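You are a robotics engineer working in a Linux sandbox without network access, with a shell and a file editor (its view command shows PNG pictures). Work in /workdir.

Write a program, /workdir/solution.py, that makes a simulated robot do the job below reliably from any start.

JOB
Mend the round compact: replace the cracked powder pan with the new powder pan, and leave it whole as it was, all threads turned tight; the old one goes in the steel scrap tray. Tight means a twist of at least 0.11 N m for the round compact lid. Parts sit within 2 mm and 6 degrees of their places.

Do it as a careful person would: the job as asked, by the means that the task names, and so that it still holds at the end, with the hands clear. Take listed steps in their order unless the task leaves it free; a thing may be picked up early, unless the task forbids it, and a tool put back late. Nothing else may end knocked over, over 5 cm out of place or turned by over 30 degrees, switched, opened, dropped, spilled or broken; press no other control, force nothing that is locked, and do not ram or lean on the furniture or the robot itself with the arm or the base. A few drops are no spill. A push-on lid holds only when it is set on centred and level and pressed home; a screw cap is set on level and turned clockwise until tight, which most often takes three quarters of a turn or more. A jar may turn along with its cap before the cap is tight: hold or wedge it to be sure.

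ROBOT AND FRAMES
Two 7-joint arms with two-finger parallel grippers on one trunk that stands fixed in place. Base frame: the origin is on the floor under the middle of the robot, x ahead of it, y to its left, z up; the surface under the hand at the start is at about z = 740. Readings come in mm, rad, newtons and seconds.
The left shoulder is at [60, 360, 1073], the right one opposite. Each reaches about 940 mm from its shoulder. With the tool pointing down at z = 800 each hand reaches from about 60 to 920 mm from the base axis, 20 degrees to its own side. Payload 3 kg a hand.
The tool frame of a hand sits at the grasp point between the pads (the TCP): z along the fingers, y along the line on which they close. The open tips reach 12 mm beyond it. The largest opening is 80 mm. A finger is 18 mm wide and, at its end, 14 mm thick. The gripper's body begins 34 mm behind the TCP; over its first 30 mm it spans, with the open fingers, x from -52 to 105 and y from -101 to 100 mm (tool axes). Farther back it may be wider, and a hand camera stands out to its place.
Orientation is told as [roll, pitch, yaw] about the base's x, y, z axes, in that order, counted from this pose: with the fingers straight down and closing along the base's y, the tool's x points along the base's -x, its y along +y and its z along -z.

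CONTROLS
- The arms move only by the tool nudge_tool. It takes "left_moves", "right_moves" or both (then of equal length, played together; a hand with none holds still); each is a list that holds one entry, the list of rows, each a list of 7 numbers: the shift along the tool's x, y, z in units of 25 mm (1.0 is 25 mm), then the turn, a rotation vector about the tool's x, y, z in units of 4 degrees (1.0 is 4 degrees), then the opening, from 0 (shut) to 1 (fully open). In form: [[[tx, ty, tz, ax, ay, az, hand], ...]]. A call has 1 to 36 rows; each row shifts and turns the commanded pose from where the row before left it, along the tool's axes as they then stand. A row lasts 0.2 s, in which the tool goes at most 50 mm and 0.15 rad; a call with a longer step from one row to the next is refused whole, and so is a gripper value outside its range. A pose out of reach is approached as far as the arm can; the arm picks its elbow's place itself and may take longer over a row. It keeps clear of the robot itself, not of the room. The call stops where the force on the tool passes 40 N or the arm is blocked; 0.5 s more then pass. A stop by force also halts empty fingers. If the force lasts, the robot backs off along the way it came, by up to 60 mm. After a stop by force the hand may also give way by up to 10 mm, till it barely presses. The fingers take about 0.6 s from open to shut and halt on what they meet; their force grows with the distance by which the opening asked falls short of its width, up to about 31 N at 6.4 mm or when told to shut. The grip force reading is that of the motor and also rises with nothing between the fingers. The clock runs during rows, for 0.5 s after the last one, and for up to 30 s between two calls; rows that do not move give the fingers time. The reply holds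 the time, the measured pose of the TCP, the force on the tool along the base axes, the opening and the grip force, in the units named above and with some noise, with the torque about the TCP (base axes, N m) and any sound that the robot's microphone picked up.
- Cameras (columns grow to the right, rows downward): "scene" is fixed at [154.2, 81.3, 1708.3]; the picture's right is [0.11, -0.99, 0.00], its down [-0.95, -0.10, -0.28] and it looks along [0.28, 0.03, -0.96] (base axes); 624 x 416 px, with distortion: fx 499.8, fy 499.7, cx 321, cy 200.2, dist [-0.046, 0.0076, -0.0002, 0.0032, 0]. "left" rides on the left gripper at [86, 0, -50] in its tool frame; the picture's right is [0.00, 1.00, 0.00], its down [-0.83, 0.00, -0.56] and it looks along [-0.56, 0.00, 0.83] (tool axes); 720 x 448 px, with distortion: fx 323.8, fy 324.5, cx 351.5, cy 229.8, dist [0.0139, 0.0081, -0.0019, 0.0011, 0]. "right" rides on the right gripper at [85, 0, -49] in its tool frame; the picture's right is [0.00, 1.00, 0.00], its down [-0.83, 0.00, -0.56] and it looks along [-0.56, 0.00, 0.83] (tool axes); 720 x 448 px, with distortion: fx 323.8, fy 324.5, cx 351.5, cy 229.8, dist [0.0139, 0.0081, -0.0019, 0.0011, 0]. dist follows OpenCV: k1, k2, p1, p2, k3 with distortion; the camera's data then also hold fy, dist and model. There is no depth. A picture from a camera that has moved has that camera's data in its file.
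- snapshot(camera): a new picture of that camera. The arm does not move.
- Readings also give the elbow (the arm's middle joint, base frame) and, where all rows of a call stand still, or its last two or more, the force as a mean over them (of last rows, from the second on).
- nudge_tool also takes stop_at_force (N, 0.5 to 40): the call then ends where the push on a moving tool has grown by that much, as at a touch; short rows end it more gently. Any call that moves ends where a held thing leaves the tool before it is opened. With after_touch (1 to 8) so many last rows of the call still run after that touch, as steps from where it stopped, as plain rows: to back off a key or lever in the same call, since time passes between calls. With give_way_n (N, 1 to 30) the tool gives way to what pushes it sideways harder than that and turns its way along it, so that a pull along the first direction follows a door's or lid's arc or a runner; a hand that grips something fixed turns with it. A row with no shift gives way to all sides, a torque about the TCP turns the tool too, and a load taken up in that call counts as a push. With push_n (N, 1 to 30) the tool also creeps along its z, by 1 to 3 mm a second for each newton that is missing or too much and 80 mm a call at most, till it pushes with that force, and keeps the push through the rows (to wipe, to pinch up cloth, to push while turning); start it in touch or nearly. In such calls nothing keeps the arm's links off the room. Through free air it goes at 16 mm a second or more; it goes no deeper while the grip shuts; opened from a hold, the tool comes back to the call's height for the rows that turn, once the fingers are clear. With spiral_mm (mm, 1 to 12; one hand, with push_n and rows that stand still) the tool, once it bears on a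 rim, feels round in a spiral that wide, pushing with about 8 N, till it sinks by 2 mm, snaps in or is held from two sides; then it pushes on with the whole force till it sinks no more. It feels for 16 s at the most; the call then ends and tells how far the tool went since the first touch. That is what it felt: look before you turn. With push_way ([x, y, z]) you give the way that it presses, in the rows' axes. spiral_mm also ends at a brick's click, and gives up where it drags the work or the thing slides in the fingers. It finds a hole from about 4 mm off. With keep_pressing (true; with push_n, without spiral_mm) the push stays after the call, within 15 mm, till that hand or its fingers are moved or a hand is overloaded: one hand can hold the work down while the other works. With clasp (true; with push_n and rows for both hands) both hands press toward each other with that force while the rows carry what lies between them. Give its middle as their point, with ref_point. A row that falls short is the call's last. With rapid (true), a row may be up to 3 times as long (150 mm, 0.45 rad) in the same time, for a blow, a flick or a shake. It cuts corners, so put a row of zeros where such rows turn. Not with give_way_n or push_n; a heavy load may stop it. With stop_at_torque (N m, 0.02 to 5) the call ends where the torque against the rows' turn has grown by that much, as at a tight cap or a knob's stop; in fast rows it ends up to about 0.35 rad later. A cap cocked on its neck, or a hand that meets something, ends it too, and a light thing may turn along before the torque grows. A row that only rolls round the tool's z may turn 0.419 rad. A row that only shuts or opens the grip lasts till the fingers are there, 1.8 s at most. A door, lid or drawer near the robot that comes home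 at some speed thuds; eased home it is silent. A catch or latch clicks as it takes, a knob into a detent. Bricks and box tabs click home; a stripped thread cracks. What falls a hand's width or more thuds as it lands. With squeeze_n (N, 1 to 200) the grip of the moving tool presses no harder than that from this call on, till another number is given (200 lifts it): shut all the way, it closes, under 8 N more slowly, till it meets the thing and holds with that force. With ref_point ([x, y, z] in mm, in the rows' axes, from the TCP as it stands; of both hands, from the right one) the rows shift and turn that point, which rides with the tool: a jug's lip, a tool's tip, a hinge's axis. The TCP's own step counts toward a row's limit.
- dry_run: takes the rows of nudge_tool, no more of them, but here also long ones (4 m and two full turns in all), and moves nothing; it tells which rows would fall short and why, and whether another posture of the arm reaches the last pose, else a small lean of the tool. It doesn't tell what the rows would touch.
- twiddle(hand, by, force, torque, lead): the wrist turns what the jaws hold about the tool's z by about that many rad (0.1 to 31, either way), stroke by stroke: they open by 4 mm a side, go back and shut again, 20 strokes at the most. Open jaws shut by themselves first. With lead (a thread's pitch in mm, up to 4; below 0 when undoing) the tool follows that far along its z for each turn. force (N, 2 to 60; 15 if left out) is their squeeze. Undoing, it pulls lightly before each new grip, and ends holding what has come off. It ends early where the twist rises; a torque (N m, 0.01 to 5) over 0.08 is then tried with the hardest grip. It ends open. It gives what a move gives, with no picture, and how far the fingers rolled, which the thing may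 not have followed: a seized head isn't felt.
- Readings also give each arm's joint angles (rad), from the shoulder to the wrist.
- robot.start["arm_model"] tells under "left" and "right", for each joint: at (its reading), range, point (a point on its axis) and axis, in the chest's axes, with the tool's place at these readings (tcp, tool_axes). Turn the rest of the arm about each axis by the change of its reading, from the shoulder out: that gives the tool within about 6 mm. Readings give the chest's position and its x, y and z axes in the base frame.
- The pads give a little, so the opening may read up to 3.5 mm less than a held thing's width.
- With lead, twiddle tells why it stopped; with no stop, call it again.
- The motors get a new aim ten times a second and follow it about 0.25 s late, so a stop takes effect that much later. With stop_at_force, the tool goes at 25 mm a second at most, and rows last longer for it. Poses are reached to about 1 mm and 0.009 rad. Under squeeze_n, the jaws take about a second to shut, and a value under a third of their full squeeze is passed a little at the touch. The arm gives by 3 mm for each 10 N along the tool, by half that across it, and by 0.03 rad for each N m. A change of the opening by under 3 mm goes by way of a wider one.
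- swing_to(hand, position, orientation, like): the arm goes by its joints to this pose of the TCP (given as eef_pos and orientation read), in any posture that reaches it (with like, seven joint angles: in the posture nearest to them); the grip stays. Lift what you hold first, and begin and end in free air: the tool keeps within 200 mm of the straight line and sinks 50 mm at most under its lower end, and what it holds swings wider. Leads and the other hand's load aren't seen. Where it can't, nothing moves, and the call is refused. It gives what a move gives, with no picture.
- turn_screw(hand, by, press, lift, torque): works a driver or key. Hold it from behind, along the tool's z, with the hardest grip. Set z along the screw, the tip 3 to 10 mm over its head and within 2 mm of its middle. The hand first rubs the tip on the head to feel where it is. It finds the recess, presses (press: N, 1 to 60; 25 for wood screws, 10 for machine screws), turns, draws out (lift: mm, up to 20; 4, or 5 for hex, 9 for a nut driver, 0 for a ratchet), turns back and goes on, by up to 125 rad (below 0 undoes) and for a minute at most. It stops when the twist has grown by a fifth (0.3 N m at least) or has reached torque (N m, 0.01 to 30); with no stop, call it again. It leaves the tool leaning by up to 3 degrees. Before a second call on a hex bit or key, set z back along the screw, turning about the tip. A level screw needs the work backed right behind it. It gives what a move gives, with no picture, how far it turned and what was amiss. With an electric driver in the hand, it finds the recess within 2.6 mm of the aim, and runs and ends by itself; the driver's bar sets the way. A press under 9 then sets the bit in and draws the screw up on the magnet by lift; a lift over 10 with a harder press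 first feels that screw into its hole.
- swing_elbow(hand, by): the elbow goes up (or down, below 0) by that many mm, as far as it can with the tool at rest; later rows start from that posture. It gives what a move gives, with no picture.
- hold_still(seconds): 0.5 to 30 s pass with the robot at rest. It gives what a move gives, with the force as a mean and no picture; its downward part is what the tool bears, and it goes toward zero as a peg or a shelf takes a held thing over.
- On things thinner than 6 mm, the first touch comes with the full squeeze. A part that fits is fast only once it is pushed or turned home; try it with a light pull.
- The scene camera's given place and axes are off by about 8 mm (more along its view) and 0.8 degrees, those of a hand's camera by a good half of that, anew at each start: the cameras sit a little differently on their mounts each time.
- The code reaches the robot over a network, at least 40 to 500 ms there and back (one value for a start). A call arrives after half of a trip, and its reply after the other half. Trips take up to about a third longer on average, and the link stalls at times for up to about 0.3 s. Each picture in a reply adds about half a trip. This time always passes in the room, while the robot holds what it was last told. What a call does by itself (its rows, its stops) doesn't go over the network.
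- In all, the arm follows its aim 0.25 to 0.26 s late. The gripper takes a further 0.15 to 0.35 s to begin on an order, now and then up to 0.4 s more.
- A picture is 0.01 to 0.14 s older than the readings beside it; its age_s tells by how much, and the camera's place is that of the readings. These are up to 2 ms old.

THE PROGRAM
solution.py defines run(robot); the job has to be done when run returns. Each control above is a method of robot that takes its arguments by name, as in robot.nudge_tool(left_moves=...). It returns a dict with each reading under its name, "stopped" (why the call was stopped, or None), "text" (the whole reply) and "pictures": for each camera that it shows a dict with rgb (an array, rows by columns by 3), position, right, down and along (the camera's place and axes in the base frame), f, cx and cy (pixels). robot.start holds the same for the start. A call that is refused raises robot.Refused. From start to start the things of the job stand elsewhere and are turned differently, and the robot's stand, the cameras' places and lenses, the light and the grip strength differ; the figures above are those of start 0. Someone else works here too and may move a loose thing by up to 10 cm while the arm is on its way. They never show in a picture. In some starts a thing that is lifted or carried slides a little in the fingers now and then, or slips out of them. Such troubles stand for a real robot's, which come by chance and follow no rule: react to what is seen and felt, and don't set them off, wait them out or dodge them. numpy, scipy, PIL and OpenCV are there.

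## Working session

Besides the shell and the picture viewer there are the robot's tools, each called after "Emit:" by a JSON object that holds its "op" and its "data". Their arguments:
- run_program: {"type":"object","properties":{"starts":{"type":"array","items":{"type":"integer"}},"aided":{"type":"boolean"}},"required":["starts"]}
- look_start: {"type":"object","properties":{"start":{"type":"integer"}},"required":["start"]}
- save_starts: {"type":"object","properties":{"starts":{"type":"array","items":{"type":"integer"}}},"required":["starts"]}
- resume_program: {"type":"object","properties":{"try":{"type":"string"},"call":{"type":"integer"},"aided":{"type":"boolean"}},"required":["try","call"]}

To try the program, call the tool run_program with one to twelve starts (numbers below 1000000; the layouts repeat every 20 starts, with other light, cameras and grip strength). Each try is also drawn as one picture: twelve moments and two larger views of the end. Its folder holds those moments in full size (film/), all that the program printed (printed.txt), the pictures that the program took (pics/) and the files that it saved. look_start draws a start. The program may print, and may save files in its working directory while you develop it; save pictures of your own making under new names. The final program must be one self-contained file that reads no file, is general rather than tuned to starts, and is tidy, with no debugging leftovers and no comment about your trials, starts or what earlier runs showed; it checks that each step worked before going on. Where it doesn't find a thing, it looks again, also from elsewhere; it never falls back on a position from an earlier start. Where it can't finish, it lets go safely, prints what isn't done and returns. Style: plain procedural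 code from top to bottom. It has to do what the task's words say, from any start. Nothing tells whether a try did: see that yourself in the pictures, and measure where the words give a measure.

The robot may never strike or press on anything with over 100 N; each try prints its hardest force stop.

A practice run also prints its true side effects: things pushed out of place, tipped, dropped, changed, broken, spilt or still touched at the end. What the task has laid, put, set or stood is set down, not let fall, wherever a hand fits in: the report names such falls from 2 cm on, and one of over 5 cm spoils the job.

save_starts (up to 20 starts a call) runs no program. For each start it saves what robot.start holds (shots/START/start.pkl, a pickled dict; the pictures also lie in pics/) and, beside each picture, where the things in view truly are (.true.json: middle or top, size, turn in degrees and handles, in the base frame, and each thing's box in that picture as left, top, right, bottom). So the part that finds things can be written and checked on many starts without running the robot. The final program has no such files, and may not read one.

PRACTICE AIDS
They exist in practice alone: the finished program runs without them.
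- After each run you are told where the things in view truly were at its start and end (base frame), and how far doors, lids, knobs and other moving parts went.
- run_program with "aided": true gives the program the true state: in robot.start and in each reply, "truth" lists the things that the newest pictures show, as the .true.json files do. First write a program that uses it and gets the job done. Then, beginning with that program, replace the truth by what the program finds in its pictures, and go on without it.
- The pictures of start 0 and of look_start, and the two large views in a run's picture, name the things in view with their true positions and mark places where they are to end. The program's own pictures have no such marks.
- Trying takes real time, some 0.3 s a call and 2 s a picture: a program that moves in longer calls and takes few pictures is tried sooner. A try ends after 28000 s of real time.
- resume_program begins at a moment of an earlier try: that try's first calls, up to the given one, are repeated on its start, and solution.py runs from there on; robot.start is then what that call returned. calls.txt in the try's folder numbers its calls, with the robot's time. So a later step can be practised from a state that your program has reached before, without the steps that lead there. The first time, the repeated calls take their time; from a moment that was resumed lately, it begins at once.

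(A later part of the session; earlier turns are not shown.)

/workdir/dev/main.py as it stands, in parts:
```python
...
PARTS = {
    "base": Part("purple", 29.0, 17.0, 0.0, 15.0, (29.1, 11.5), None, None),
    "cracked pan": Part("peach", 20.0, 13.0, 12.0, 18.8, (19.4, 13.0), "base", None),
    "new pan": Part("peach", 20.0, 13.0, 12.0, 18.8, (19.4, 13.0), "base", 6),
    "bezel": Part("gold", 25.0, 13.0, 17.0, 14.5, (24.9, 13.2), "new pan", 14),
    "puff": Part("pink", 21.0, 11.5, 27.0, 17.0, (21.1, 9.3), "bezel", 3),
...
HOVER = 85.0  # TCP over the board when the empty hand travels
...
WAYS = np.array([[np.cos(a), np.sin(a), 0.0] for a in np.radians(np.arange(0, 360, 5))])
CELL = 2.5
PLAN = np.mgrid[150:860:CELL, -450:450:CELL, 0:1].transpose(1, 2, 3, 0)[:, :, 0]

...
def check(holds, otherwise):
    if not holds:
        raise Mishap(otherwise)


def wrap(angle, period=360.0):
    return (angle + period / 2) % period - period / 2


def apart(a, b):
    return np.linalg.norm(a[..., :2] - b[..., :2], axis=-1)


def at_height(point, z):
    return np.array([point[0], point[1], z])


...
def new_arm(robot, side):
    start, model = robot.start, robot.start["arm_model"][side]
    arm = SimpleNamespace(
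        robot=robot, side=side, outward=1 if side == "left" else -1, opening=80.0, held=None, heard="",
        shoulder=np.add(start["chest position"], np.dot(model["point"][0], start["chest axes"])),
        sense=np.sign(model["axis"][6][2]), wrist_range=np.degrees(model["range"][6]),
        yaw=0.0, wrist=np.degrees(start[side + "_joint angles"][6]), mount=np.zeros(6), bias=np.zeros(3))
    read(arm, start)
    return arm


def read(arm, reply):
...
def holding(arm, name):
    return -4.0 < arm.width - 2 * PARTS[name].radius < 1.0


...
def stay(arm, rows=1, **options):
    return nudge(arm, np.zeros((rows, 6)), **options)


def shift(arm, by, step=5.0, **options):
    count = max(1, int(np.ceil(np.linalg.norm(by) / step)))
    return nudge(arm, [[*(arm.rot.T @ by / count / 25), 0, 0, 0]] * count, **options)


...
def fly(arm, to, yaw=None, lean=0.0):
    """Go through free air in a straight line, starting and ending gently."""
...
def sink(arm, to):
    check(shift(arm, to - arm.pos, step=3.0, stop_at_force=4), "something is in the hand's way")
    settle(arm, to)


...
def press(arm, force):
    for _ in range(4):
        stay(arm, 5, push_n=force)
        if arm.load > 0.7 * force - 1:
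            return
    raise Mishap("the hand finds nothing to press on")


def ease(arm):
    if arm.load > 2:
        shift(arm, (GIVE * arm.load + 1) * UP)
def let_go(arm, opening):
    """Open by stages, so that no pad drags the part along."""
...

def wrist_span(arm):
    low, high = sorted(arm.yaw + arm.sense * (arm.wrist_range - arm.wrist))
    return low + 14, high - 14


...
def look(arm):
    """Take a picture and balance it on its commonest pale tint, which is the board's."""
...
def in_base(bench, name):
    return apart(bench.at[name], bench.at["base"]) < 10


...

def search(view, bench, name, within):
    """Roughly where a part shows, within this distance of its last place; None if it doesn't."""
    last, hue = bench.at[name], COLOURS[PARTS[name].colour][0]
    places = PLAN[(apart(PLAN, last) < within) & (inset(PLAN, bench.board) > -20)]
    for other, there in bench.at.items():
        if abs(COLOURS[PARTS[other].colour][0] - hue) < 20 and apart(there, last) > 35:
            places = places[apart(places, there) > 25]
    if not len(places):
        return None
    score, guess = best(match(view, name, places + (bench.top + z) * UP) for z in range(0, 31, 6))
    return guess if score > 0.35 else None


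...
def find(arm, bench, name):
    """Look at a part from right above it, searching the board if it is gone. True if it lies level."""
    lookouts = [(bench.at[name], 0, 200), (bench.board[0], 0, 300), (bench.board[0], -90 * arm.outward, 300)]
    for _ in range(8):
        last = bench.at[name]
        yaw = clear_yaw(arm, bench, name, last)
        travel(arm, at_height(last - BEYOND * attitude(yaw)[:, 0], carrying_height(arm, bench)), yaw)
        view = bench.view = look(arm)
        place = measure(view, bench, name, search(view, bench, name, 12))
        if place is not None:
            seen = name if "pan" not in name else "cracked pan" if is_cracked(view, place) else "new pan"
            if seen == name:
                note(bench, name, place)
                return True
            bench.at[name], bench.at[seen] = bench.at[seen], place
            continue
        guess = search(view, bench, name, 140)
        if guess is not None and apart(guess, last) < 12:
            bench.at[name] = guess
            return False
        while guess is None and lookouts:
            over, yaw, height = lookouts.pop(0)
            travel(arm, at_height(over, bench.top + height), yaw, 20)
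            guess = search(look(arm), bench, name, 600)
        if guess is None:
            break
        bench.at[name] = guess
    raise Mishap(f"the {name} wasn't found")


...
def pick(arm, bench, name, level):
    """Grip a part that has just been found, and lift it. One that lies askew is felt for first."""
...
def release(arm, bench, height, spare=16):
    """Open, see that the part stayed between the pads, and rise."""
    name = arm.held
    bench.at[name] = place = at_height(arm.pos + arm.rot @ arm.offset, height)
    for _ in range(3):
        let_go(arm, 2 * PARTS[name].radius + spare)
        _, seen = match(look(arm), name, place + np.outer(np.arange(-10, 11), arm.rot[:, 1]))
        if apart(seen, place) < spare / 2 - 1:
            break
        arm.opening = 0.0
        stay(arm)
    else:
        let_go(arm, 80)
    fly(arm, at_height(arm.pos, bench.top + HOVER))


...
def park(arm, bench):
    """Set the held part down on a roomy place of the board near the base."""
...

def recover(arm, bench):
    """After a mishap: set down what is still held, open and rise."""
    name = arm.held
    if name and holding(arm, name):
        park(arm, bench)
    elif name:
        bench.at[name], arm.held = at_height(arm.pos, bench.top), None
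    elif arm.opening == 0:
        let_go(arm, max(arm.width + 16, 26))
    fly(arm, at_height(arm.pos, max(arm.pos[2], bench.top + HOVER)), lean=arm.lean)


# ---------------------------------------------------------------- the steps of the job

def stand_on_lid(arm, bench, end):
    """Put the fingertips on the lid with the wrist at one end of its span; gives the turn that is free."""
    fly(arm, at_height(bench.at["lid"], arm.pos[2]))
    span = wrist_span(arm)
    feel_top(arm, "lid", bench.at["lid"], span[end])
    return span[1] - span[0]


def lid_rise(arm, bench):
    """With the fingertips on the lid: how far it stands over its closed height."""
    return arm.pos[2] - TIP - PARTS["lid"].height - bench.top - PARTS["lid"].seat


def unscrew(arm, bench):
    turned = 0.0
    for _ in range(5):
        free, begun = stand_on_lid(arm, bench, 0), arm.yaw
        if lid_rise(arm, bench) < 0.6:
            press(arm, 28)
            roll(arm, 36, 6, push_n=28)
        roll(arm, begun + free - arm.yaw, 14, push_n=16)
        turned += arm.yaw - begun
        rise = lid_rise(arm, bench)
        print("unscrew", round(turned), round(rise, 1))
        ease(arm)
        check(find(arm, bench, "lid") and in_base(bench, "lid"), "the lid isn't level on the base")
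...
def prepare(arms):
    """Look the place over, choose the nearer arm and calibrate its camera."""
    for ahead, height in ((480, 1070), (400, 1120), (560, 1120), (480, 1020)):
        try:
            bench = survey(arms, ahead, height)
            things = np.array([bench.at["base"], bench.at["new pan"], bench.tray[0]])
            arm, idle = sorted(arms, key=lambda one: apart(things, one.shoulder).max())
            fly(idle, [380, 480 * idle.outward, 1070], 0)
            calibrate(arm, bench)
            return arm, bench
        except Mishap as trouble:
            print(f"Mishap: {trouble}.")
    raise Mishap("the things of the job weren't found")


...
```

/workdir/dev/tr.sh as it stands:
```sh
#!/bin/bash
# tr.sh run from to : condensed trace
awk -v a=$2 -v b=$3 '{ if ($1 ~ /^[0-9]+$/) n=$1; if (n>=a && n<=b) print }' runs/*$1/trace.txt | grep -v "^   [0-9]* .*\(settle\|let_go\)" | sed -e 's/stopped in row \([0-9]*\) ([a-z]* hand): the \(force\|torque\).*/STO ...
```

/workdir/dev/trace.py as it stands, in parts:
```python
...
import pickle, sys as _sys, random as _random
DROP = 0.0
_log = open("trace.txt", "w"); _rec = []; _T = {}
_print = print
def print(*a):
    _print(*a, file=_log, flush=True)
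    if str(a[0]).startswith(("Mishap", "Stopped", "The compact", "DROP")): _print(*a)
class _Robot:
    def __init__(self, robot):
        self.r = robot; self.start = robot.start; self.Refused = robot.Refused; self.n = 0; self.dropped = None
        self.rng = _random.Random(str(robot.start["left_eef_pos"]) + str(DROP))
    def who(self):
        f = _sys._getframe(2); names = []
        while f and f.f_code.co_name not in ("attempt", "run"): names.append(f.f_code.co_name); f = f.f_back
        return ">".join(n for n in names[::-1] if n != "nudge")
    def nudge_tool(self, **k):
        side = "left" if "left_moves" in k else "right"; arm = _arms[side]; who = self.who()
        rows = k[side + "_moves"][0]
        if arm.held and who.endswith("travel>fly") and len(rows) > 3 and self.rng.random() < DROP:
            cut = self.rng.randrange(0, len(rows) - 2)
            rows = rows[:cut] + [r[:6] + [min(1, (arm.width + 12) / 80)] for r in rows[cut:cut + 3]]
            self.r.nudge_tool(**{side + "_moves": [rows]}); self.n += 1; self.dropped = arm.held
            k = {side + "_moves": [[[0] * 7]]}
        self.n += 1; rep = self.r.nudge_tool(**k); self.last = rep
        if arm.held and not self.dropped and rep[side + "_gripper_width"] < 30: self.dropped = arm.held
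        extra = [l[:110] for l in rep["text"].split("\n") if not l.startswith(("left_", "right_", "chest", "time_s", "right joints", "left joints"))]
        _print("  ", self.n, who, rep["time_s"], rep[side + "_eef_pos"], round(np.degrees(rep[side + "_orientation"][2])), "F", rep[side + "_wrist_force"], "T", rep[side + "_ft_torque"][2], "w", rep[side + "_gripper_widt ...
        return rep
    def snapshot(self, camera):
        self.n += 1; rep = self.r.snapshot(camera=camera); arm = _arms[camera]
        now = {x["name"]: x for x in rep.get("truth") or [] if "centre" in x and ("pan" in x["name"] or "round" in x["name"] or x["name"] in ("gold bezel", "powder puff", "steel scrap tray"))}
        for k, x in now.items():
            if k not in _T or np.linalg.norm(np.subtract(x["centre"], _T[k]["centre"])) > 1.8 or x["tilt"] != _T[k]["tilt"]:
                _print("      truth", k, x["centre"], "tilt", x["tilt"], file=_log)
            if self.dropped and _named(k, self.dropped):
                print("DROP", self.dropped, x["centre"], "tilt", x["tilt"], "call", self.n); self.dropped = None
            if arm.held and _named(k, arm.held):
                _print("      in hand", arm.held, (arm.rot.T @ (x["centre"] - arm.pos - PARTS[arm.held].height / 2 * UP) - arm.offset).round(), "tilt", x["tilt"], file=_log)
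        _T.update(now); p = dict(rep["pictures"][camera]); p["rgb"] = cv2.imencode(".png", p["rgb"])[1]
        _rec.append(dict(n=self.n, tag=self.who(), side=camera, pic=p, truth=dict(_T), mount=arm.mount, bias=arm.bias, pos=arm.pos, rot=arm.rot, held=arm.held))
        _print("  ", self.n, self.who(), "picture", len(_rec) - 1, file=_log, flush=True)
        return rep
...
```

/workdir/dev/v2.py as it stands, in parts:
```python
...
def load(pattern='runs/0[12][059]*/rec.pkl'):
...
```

```bash
cd /workdir; python3 - <<'EOF'
import re
s=open('dev/main.py').read()
def rep(a,b,n=1):
    global s
    assert s.count(a)==n,(a,s.count(a))
    s=s.replace(a,b)
# swing / retire
rep('''def wrist_span(arm):''','''def swing(arm, to, angles=(0, 0, 0)):
    """Go through free air by the joints, into a posture like the one at the start."""
    reply = arm.robot.swing_to(hand=arm.side, position=[*map(float, to)], orientation=np.radians(angles).tolist(),
                               like=arm.robot.start[arm.side + "_joint angles"])
    read(arm, reply)
    arm.yaw = wrap(arm.yaw)
    check(not reply["stopped"], "the arm was stopped on its way")


def retire(arm):
    let_go(arm, 80)
    shift(arm, -70 * arm.rot[:, 2], step=10)
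    swing(arm, arm.aside)


def wrist_span(arm):''')
rep('''        yaw=0.0, wrist=np.degrees(start[side + "_joint angles"][6]), mount=np.zeros(6), bias=np.zeros(3))
''','''        yaw=0.0, wrist=np.degrees(start[side + "_joint angles"][6]), mount=np.zeros(6), bias=np.zeros(3))
    arm.aside = np.array([380.0, 480.0 * arm.outward, 1070.0])
''')
rep('''            fly(idle, [380, 480 * idle.outward, 1070], 0)
''','''            fly(idle, idle.aside, 0)
            arm.partner = idle
''')
# looser last search
rep('''def search(view, bench, name, within):''','''def search(view, bench, name, within, least=CLEAR):''')
rep('''return guess if score > 0.35 else None''','''return guess if score > least else None''')
rep('''CELL = 2.5
''','''CLEAR, FAINT = 0.35, 0.16  # least match of a part's outline: seen from above, and seen nearly edge-on
CELL = 2.5
''')
rep('''    lookouts = [(bench.at[name], 0, 200), (bench.board[0], 0, 300), (bench.board[0], -90 * arm.outward, 300)]
''','''    least, across = CLEAR, -90 * arm.outward
    lookouts = [(bench.at[name], 0, 200, CLEAR), (bench.board[0], 0, 300, CLEAR), (bench.board[0], across, 300, CLEAR),
                (bench.board[0], across, 250, FAINT), (bench.board[0], 0, 250, FAINT)]
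''')
rep('''guess = search(view, bench, name, 140)''','''guess = search(view, bench, name, 140, least)''')
rep('''            over, yaw, height = lookouts.pop(0)''','''            over, yaw, height, least = lookouts.pop(0)''')
rep('''search(look(arm), bench, name, 600)''','''search(look(arm), bench, name, 600, least)''')
# recover with its own retries, turn_over
a=s.index('def recover(arm, bench):'); b=s.index('# ---------------------------------------------------------------- the steps')
s=s[:a]+'''def recover(arm, bench):
    """Set down what is still held, open and rise."""
    for _ in range(3):
        name = arm.held
        try:
            if name and holding(arm, name):
                park(arm, bench)
            elif name:
                bench.at[name], arm.held = at_height(arm.pos, bench.top), None
            elif arm.opening == 0:
                let_go(arm, max(arm.width + 16, 26))
            return fly(arm, at_height(arm.pos, max(arm.pos[2], bench.top + HOVER)), lean=arm.lean)
        except (Mishap, arm.robot.Refused) as trouble:
            print(f"Mishap: {trouble}.")


def turn_over(arm, bench):
    """Pass the held part to the other hand, which faces it with fingers crossed and parks it the other way up."""
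    name, other, meeting = arm.held, arm.partner, np.array([500.0, 0.0, bench.top + 190])
    part = PARTS[name]
    fly(arm, at_height(arm.pos, meeting[2]))
    try:
        swing(arm, meeting, (-90 * arm.outward, 90 - 45 * arm.outward, 0))
        grip = arm.pos + arm.rot @ (arm.offset - [0, 0, part.height - part.grip])
        swing(other, grip + 110 * arm.rot[:, 2], (-90 * other.outward, 90 - 45 * other.outward, 0))
        sink(other, grip)
        other.opening = 0.0
        stay(other)
        if holding(other, name):
            other.held, other.offset = name, np.array([0, 0, part.grip])
    finally:
        holder, empty = (other, arm) if other.held else (arm, other)
        retire(empty)
        swing(holder, meeting)
        recover(holder, bench)
        retire(other)


'''+s[b:]
rep('''            for _ in range(3):
                try:
                    recover(arm, bench)
                    break
                except (Mishap, arm.robot.Refused) as more:
                    print(f"Mishap: {more}.")
''','''            recover(arm, bench)
''')
rep('''    for _ in range(4):
        level = find(arm, bench, name)
        if level and apart(bench.at[name], bench.at["base"]) > 72:
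            return
        if name == "lid" and level and in_base(bench, name):
            unscrew(arm, bench)
        pick(arm, bench, name, level)
        park(arm, bench)
''','''    for parked in range(5):
        level = find(arm, bench, name)
        if level and apart(bench.at[name], bench.at["base"]) > 72:
            return
        if name == "lid" and level and in_base(bench, name):
            unscrew(arm, bench)
        pick(arm, bench, name, level)
        if name == "lid" and parked and not level:  # set down flat, it shows no gold ring: it is upside down
            turn_over(arm, bench)
        else:
            park(arm, bench)
''')
open('dev/main.py','w').write(s)
t=open('dev/trace.py').read()
t=t.replace('''self.rng.random() < DROP:
''','''self.rng.random() < DROP and self.drops.count(arm.held) < DROP_MAX:
            self.drops.append(arm.held)
''').replace("self.dropped = None\n        self.rng","self.dropped = None; self.drops = []\n        self.rng").replace("DROP = 0.0\n","DROP = 0.0\nDROP_MAX = 1\n")
t=t.replace('''    def snapshot(self, camera):''','''    def swing_to(self, **k):
        side = k["hand"]; self.n += 1; rep = self.r.swing_to(**k)
        _print("  ", self.n, self.who(), side, rep["time_s"], rep[side + "_eef_pos"], np.degrees(rep[side + "_orientation"]).round(), np.degrees(rep[side + "_joint angles"]).round(), "w", rep[side + "_gripper_width"], rep["stopped"], file=_log, flush=True)
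        return rep
    def snapshot(self, camera):''')
open('dev/trace.py','w').write(t)
EOF
cat dev/main.py dev/trace.py | sed 's/^DROP = 0.0/DROP = 0.3/' > solution.py; python3 -c "import solution"; wc -l dev/main.py
```

```text
799 dev/main.py
```

Emit:
{"op": "run_program", "data": {"starts": [20,21,23], "aided": true}}

```text
start 20: the program ran to its end; ended at 756 s after 385 calls; force stops 0; side effects: none; picture: runs/032_start20/film.png
truly, at the start (base frame, mm): round compact base middle [388.0, 12.0, 760.0], turned -129.0 degrees; new powder pan middle [397.0, 104.0, 758.0], turned 2.0 degrees; round compact lid middle [388.0, 12.0, 780.0], turned -129.0 degrees; scrap tray top [504.0, 231.0, 756.0], turned -90.0 degrees; steel scrap tray middle [504.0, 231.0, 759.0], turned -90.0 degrees; compact leaflet middle [739.0, 70.0, 873.0], turned -96.0 degrees; black sock tray middle [585.0, -425.0, 757.0], turned -90.0 degrees; repairs work board middle [434.0, 66.0, 746.0], turned -90.0 degrees
truly, at the end (base frame, mm): round compact base middle [399.0, 2.0, 760.0], turned -131.0 degrees; round compact lid middle [399.0, 2.0, 780.0], turned -153.0 degrees; cracked powder pan middle [499.0, 232.0, 762.0], turned -171.0 degrees; scrap tray top [504.0, 231.0, 756.0], turned -90.0 degrees; repairs work board middle [434.0, 66.0, 746.0], turned -90.0 degrees; steel scrap tray middle [504.0, 231.0, 759.0], turned -90.0 degrees; compact leaflet middle [739.0, 70.0, 873.0], turned -96.0 degrees; pink face cloth middle [356.0, -665.0, 761.0]; black sock tray middle [585.0, -425.0, 757.0], turned -90.0 degrees; white guest towel middle [546.0, -650.0, 757.0]
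Mishap: the lid slipped in the fingers or out of them.
DROP lid [371.0, -76.0, 768.0] tilt 180 call 74
Mishap: the puff slipped in the fingers or out of them.
DROP puff [475.0, 26.0, 757.0] tilt 0 call 150
Mishap: the bezel slipped in the fingers or out of them.
DROP bezel [449.0, -62.0, 758.0] tilt 0 call 174
The compact is mended and the cracked pan is in the scrap tray.

start 21: the program ran to its end; ended at 811 s after 492 calls; force stops 0; side effects: none; picture: runs/032_start21/film.png
truly, at the start (base frame, mm): round compact base middle [378.0, -9.0, 760.0], turned -121.0 degrees; new powder pan middle [391.0, -160.0, 758.0], turned 150.0 degrees; round compact lid middle [378.0, -9.0, 780.0], turned -121.0 degrees; scrap tray top [497.0, 64.0, 756.0], turned -172.0 degrees; compact leaflet middle [742.0, -33.0, 873.0], turned -89.0 degrees; steel scrap tray middle [497.0, 64.0, 759.0], turned -172.0 degrees; black sock tray middle [585.0, -425.0, 757.0], turned -90.0 degrees; repairs work board middle [445.0, 40.0, 746.0], turned -90.0 degrees
truly, at the end (base frame, mm): round compact base middle [381.0, -16.0, 760.0], turned -124.0 degrees; round compact lid middle [381.0, -16.0, 780.0], turned -54.0 degrees; cracked powder pan middle [492.0, 64.0, 762.0], turned -148.0 degrees; scrap tray top [497.0, 64.0, 756.0], turned -172.0 degrees; repairs work board middle [445.0, 40.0, 746.0], turned -90.0 degrees; steel scrap tray middle [497.0, 64.0, 759.0], turned -172.0 degrees; compact leaflet middle [742.0, -33.0, 873.0], turned -89.0 degrees; pink face cloth middle [356.0, -665.0, 761.0]; black sock tray middle [585.0, -425.0, 757.0], turned -90.0 degrees; white guest towel middle [546.0, -650.0, 757.0]
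Mishap: the lid slipped in the fingers or out of them.
DROP lid [349.0, 91.0, 768.0] tilt 180 call 62
Mishap: the fingers closed to 0 mm, which isn't the new pan.
Mishap: the new pan slipped in the fingers or out of them.
DROP new pan [393.0, -11.0, 775.0] tilt 0 call 242
Mishap: the bezel slipped in the fingers or out of them.
DROP bezel [335.0, -77.0, 758.0] tilt 0 call 301
Mishap: the puff slipped in the fingers or out of them.
DROP puff [402.0, -12.0, 788.0] tilt 0 call 351
The compact is mended and the cracked pan is in the scrap tray.

start 23: the program ran to its end; ended at 679 s after 432 calls; force stops 0; side effects: none; picture: runs/032_start23/film.png
truly, at the start (base frame, mm): round compact base middle [456.0, 24.0, 760.0], turned -50.0 degrees; new powder pan middle [309.0, -133.0, 758.0], turned 121.0 degrees; round compact lid middle [456.0, 24.0, 780.0], turned -50.0 degrees; scrap tray top [435.0, 159.0, 756.0], turned 145.0 degrees; steel scrap tray middle [435.0, 159.0, 759.0], turned 145.0 degrees; repairs work board middle [431.0, 74.0, 746.0], turned -94.0 degrees; black sock tray middle [585.0, -475.0, 757.0], turned -90.0 degrees; compact leaflet middle [774.0, -17.0, 873.0], turned -77.0 degrees
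truly, at the end (base frame, mm): round compact lid middle [465.0, 17.0, 780.0], turned -3.0 degrees; cracked powder pan middle [435.0, 139.0, 762.0], turned -22.0 degrees; repairs work board middle [432.0, 74.0, 746.0], turned -94.0 degrees; steel scrap tray middle [435.0, 159.0, 759.0], turned 145.0 degrees; compact leaflet middle [774.0, -17.0, 873.0], turned -77.0 degrees; black sock tray middle [585.0, -475.0, 757.0], turned -90.0 degrees; pink face cloth middle [356.0, -715.0, 761.0]; white guest towel middle [546.0, -700.0, 757.0]
Mishap: the cracked pan slipped in the fingers or out of them.
DROP cracked pan [435.0, 139.0, 762.0] tilt 0 call 150
Mishap: the puff slipped in the fingers or out of them.
DROP puff [511.0, -22.0, 757.0] tilt 0 call 235
Mishap: the lid slipped in the fingers or out of them.
DROP lid [512.0, 11.0, 781.0] tilt 33 call 319
The compact is mended and the cracked pan is in the scrap tray.
```

```bash
cd /workdir; bash dev/tr.sh 032_start20 72 145 | grep -v "pick>\|find>" ; grep -h "turn_over.*swing" runs/032_start21/trace.txt | cut -c1-190; grep -B14 -A3 "closed to 0" runs/032_start21/trace.txt | cut -c1-150
```

```text
   72 recover>fly 156.7 [377.7, -29.2, 836.0] 24 F [0.2, 1.1, -0.4] T 0.06 w 0.1 19.7
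      truth powder puff [390.0, 10.0, 785.0] tilt 0
      truth gold bezel [390.0, 10.0, 776.0] tilt 0
      truth round compact lid [371.0, -76.0, 768.0] tilt 180
DROP lid [371.0, -76.0, 768.0] tilt 180 call 74
   85 park>set_down>carry>travel>fly 206.0 [358.8, -88.5, 823.2] 15 F [-0.3, -0.5, -0.9] T 0.0 w 57.2 25.1
   86 park>set_down>shift 209.4 [360.1, -86.6, 783.6] 15 F [0.9, -0.6, 0.1] T 0.02 w 57.2 25.2
   87 park>set_down>touch>shift 212.3 [359.9, -86.6, 776.8] 15 F [1.1, 0.4, 0.1] T 0.01 w 57.2 25.0 STOP10
      truth round compact lid [361.0, -86.0, 768.0] tilt 180
   92 park>set_down>release>look picture 13
   93 park>set_down>release>fly 220.3 [359.3, -87.1, 837.1] 15 F [-0.8, -0.5, 0.0] T 0.01 w 74.4 0.0
   104 turn_over>fly 253.7 [362.9, -85.2, 943.7] -75 F [0.6, -0.1, -0.7] T 0.01 w 57.2 24.7
   105 turn_over>swing left 257.1 [500.1, -0.0, 941.9] [-90.  45.   0.] [-44.  53.  69. 132.  84.  41. -25.] w 57.2 None
   106 turn_over>swing right 261.9 [499.8, -125.8, 941.3] [-90.  45. 180.] [-71.  66.  75. 142.  52.  36.  82.] w 80.3 None
   107 turn_over>sink>shift 269.9 [500.2, -17.8, 941.7] 180 F [0.2, -0.2, 0.0] T -0.03 w 80.3 0.1
   108 turn_over>sink>shift 270.9 [500.0, -15.1, 941.1] 180 F [0.2, -1.0, 0.2] T -0.02 w 80.3 0.0
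   109 turn_over>stay 272.9 [500.6, -15.5, 941.1] 180 F [0.5, -1.2, 0.1] T 0.0 w 57.4 24.8
   114 turn_over>retire>shift 280.8 [498.6, 71.3, 942.6] 0 F [0.4, 0.3, 0.1] T 0.0 w 80.1 0.0
   115 turn_over>retire>swing left 284.2 [379.2, 480.3, 1069.8] [-0.  0.  0.] [-22. -37.   1. 154.   1.  64. -21.] w 80.1 None
   116 turn_over>swing right 289.2 [499.7, -0.4, 941.5] [-0.  0. -0.] [ 34.  13.   5. 122.  -2.  45.  41.] w 57.4 None
   117 turn_over>recover>park>set_down>carry>travel>fly 293.0 [361.2, -87.7, 941.6] 15 F [-1.4, 0.2, 0.4] T 0.01 w 57.4 25.6
   118 turn_over>recover>park>set_down>carry>travel>fly 296.0 [358.8, -87.1, 823.4] 15 F [-0.6, -0.4, 0.4] T -0.01 w 57.4 25.0
   119 turn_over>recover>park>set_down>shift 299.4 [360.9, -88.3, 784.5] 15 F [-0.3, -0.1, -0.1] T 0.04 w 57.4 25.0
   120 turn_over>recover>park>set_down>touch>shift 302.0 [360.8, -88.7, 775.9] 15 F [0.9, -1.2, 0.1] T -0.02 w 57.4 25.4 STOP9
      truth round compact lid [361.0, -89.0, 768.0] tilt 0
   125 turn_over>recover>park>set_down>release>look picture 15
   126 turn_over>recover>park>set_down>release>fly 310.6 [361.8, -86.7, 836.0] 15 F [0.5, -0.6, -0.3] T -0.01 w 75.3 0.1
   127 turn_over>recover>fly 312.0 [361.3, -87.9, 837.3] 15 F [0.3, 0.6, 0.7] T 0.02 w 75.3 0.1
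   132 turn_over>retire>shift 319.9 [361.3, -88.4, 907.9] 15 F [0.3, 0.3, 0.1] T -0.01 w 77.2 0.0
   133 turn_over>retire>swing right 322.1 [380.4, -480.5, 1070.4] [0. 0. 0.] [-10. -38. -10. 154.  -7.  64. -15.] w 77.2 None
      note lid [360.7 -89.3 752. ] err [-0.3 -0.3  0. ]
      note puff [389.5  10.1 779. ] err [-0.5  0.1  0. ]
   99 take_off>turn_over>swing left 209.7 [500.5, 0.5, 942.7] [-90.  45.   0.] [-44.  53.  69. 132.  84.  41. -25.] w 57.8 None
   100 take_off>turn_over>swing right 214.0 [500.6, -127.2, 942.4] [ -89.   45. -180.] [-71.  65.  76. 141.  51.  36.  83.] w 80.0 None
   111 take_off>turn_over>retire>swing left 236.2 [379.6, 480.2, 1070.0] [-0.  0.  0.] [-22. -37.   1. 154.   1.  64. -21.] w 80.0 None
   112 take_off>turn_over>swing right 240.1 [499.6, 0.1, 942.6] [0. 0. 0.] [ 34.  13.   5. 122.  -1.  45.  40.] w 58.1 None
   129 take_off>turn_over>retire>swing right 270.2 [379.9, -479.9, 1070.4] [0. 0. 0.] [ -5. -39. -14. 154. -10.  64. -12.] w 79.9 None
   207 put_in>take_off>find>travel>fly 390.2 [441.7, -154.0, 835.8] 0 F [-0.6, -0.1, 0.1] T -0.01 w 49.8 0.0
   208 put_in>take_off>find>look picture 28
      note new pan [ 391.  -160.3  752.2] err [-0.  -0.3  0.2]
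   209 put_in>seat>find>travel>fly 391.8 [446.6, -160.9, 838.2] 0 F [0.8, -0.6, -1.2] T -0.02 w 49.8 0.1
   210 put_in>seat>find>look picture 29
      note new pan [ 390.8 -160.3  752.2] err [-0.2 -0.3  0.2]
   211 put_in>seat>pick>travel>fly 393.4 [389.0, -160.7, 839.3] 0 F [0.0, 0.7, -0.2] T -0.02 w 55.6 0.1
   212 put_in>seat>pick>settle>shift 394.2 [391.3, -160.6, 839.0] 0 F [0.1, 0.4, 0.2] T -0.02 w 55.6 0.0
   213 put_in>seat>pick>sink>shift 399.4 [391.3, -160.3, 768.8] 0 F [0.4, -0.6, 0.1] T 0.02 w 55.6 0.1
   214 put_in>seat>pick>sink>settle>shift 400.2 [390.7, -159.6, 770.8] 0 F [-0.3, 0.2, -0.6] T -0.03 w 55.6 0.0
   215 put_in>seat>pick>sink>settle>shift 401.0 [390.7, -159.7, 770.8] 0 F [0.1, 0.1, -0.5] T 0.01 w 55.6 0.0
   216 put_in>seat>pick>sink>settle>shift 401.8 [391.1, -161.1, 771.5] 0 F [-0.2, -0.3, 0.8] T -0.01 w 55.6 0.1
   217 put_in>seat>pick>sink>settle>shift 402.6 [390.8, -160.0, 770.8] 0 F [-0.3, -0.5, -0.1] T 0.04 w 55.6 0.1
   218 put_in>seat>pick>stay 404.0 [390.6, -160.5, 771.2] 0 F [-0.3, 0.1, 0.6] T 0.03 w 0.0 16.4
Mishap: the fingers closed to 0 mm, which isn't the new pan.
   219 recover>let_go>stay 404.8 [390.6, -160.5, 771.1] 0 F [-0.2, -1.0, -0.4] T 0.02 w 0.0 16.4
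   220 recover>let_go>stay 406.0 [390.6, -160.5, 771.1] 0 F [-0.8, 0.1, -0.3] T 0.02 w 2.0 0.1
   221 recover>let_go>stay 407.3 [390.7, -160.4, 771.1] 0 F [0.3, 1.2, -0.2] T 0.01 w 6.2 0.1
```

View /workdir/runs/032_start20/film.png

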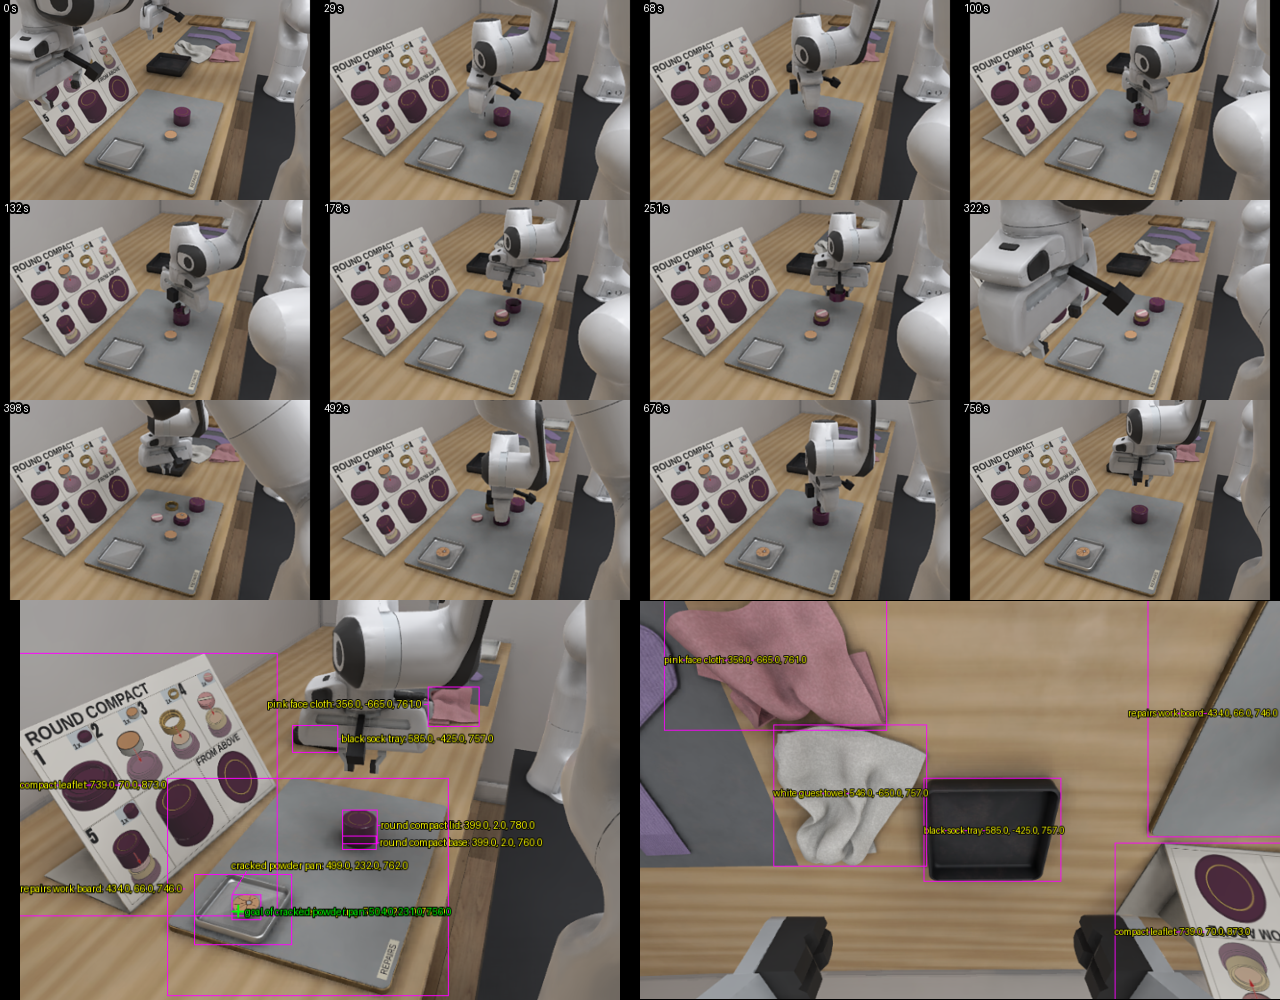

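```bash
cd /workdir; ls shots | head -30 | tr '\n' ' '; ls shots/0 shots/0/pics; python3 - <<'EOF'
import json,glob,numpy as np
for s in range(20):
    T={}
    for f in glob.glob(f'shots/{s}/**/*.true.json',recursive=True):
        d=json.load(open(f)); d=d if isinstance(d,list) else d.get('things',d)
        for x in d: T[x['name']]=x
    if s==0: print(T['compact leaflet'],T['repairs work board'])
    L=T.get('compact leaflet'); B=T['repairs work board']
    print(s,L and (L['centre'],L['yaw']),B['centre'],B['yaw'],T['round compact lid']['centre'][:2],T['new powder pan']['centre'][:2],T['steel scrap tray']['centre'][:2])
EOF
```

```text
0 1 10 11 12 13 14 15 16 17 18 19 2 3 4 5 6 7 8 9 shots/0:
pics
start.pkl

shots/0/pics:
000_left.json
000_left.png
000_left.true.json
000_right.json
000_right.png
000_right.true.json
000_scene.json
000_scene.png
000_scene.true.json
{'name': 'compact leaflet', 'centre': [739.0, 70.0, 873.0], 'size': [420.0, 193.0, 265.0], 'yaw': -96.0, 'tilt': 0, 'foot_top_z': [740.0, 1005.0], 'box': [-28, 188, 290, 467]} {'name': 'repairs work board', 'centre': [434.0, 66.0, 746.0], 'size': [460.0, 330.0, 12.0], 'yaw': -90.0, 'tilt': 0, 'foot_top_z': [740.0, 752.0], 'box': [-30, -11, 290, 171]}
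0 ([739.0, 70.0, 873.0], -96.0) [434.0, 66.0, 746.0] -90.0 [388.0, 12.0] [397.0, 104.0] [504.0, 231.0]
1 ([742.0, -32.0, 873.0], -89.0) [445.0, 40.0, 746.0] -90.0 [378.0, -9.0] [391.0, -160.0] [497.0, 64.0]
2 ([795.0, 55.0, 873.0], -95.0) [489.0, 15.0, 746.0] -91.0 [531.0, 46.0] [444.0, 7.0] [561.0, 179.0]
3 ([774.0, -17.0, 873.0], -77.0) [431.0, 74.0, 746.0] -94.0 [456.0, 24.0] [309.0, -133.0] [435.0, 159.0]
4 ([933.0, 17.0, 873.0], -92.0) [581.0, -24.0, 746.0] -94.0 [570.0, -99.0] [653.0, -89.0] [662.0, 136.0]
5 ([868.0, 188.0, 873.0], -90.0) [523.0, 80.0, 746.0] -92.0 [486.0, 24.0] [521.0, -107.0] [501.0, 152.0]
6 ([758.0, -24.0, 873.0], -89.0) [433.0, 12.0, 746.0] -88.0 [502.0, -39.0] [352.0, 35.0] [498.0, 179.0]
7 ([793.0, -36.0, 873.0], -91.0) [491.0, -57.0, 746.0] -91.0 [437.0, -19.0] [416.0, -190.0] [561.0, -46.0]
8 None [584.0, -67.0, 746.0] -86.0 [645.0, -150.0] [504.0, -288.0] [596.0, -9.0]
9 ([826.0, 34.0, 873.0], -71.0) [477.0, -22.0, 746.0] -89.0 [459.0, -77.0] [380.0, -64.0] [423.0, 57.0]
10 ([771.0, 80.0, 873.0], -93.0) [432.0, 39.0, 746.0] -93.0 [350.0, -7.0] [444.0, -18.0] [510.0, 201.0]
11 ([835.0, -19.0, 873.0], -76.0) [487.0, -63.0, 746.0] -90.0 [390.0, -23.0] [564.0, -66.0] [558.0, 102.0]
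12 ([829.0, 103.0, 873.0], -105.0) [478.0, 44.0, 746.0] -91.0 [361.0, 5.0] [404.0, -149.0] [501.0, 124.0]
13 ([823.0, -19.0, 873.0], -93.0) [526.0, -9.0, 746.0] -92.0 [563.0, -164.0] [484.0, 23.0] [612.0, 4.0]
14 ([857.0, 107.0, 873.0], -90.0) [541.0, 17.0, 746.0] -89.0 [577.0, -129.0] [473.0, -50.0] [547.0, 95.0]
15 ([820.0, 144.0, 873.0], -83.0) [474.0, 131.0, 746.0] -89.0 [474.0, 72.0] [482.0, -42.0] [496.0, 214.0]
16 ([783.0, 55.0, 873.0], -106.0) [437.0, -21.0, 746.0] -91.0 [473.0, 3.0] [402.0, 39.0] [509.0, 143.0]
17 ([734.0, -88.0, 873.0], -88.0) [438.0, 1.0, 746.0] -92.0 [377.0, 29.0] [515.0, -26.0] [514.0, 163.0]
18 None [579.0, -76.0, 746.0] -90.0 [614.0, -107.0] [540.0, -30.0] [614.0, -255.0]
19 ([754.0, 15.0, 873.0], -96.0) [445.0, -10.0, 746.0] -90.0 [352.0, -4.0] [454.0, -107.0] [498.0, 58.0]
```

```bash
cd /workdir; cp dev/main.py dev/main_v3.py; cat dev/main.py dev/trace.py > solution.py
```

```text
(no output)
```

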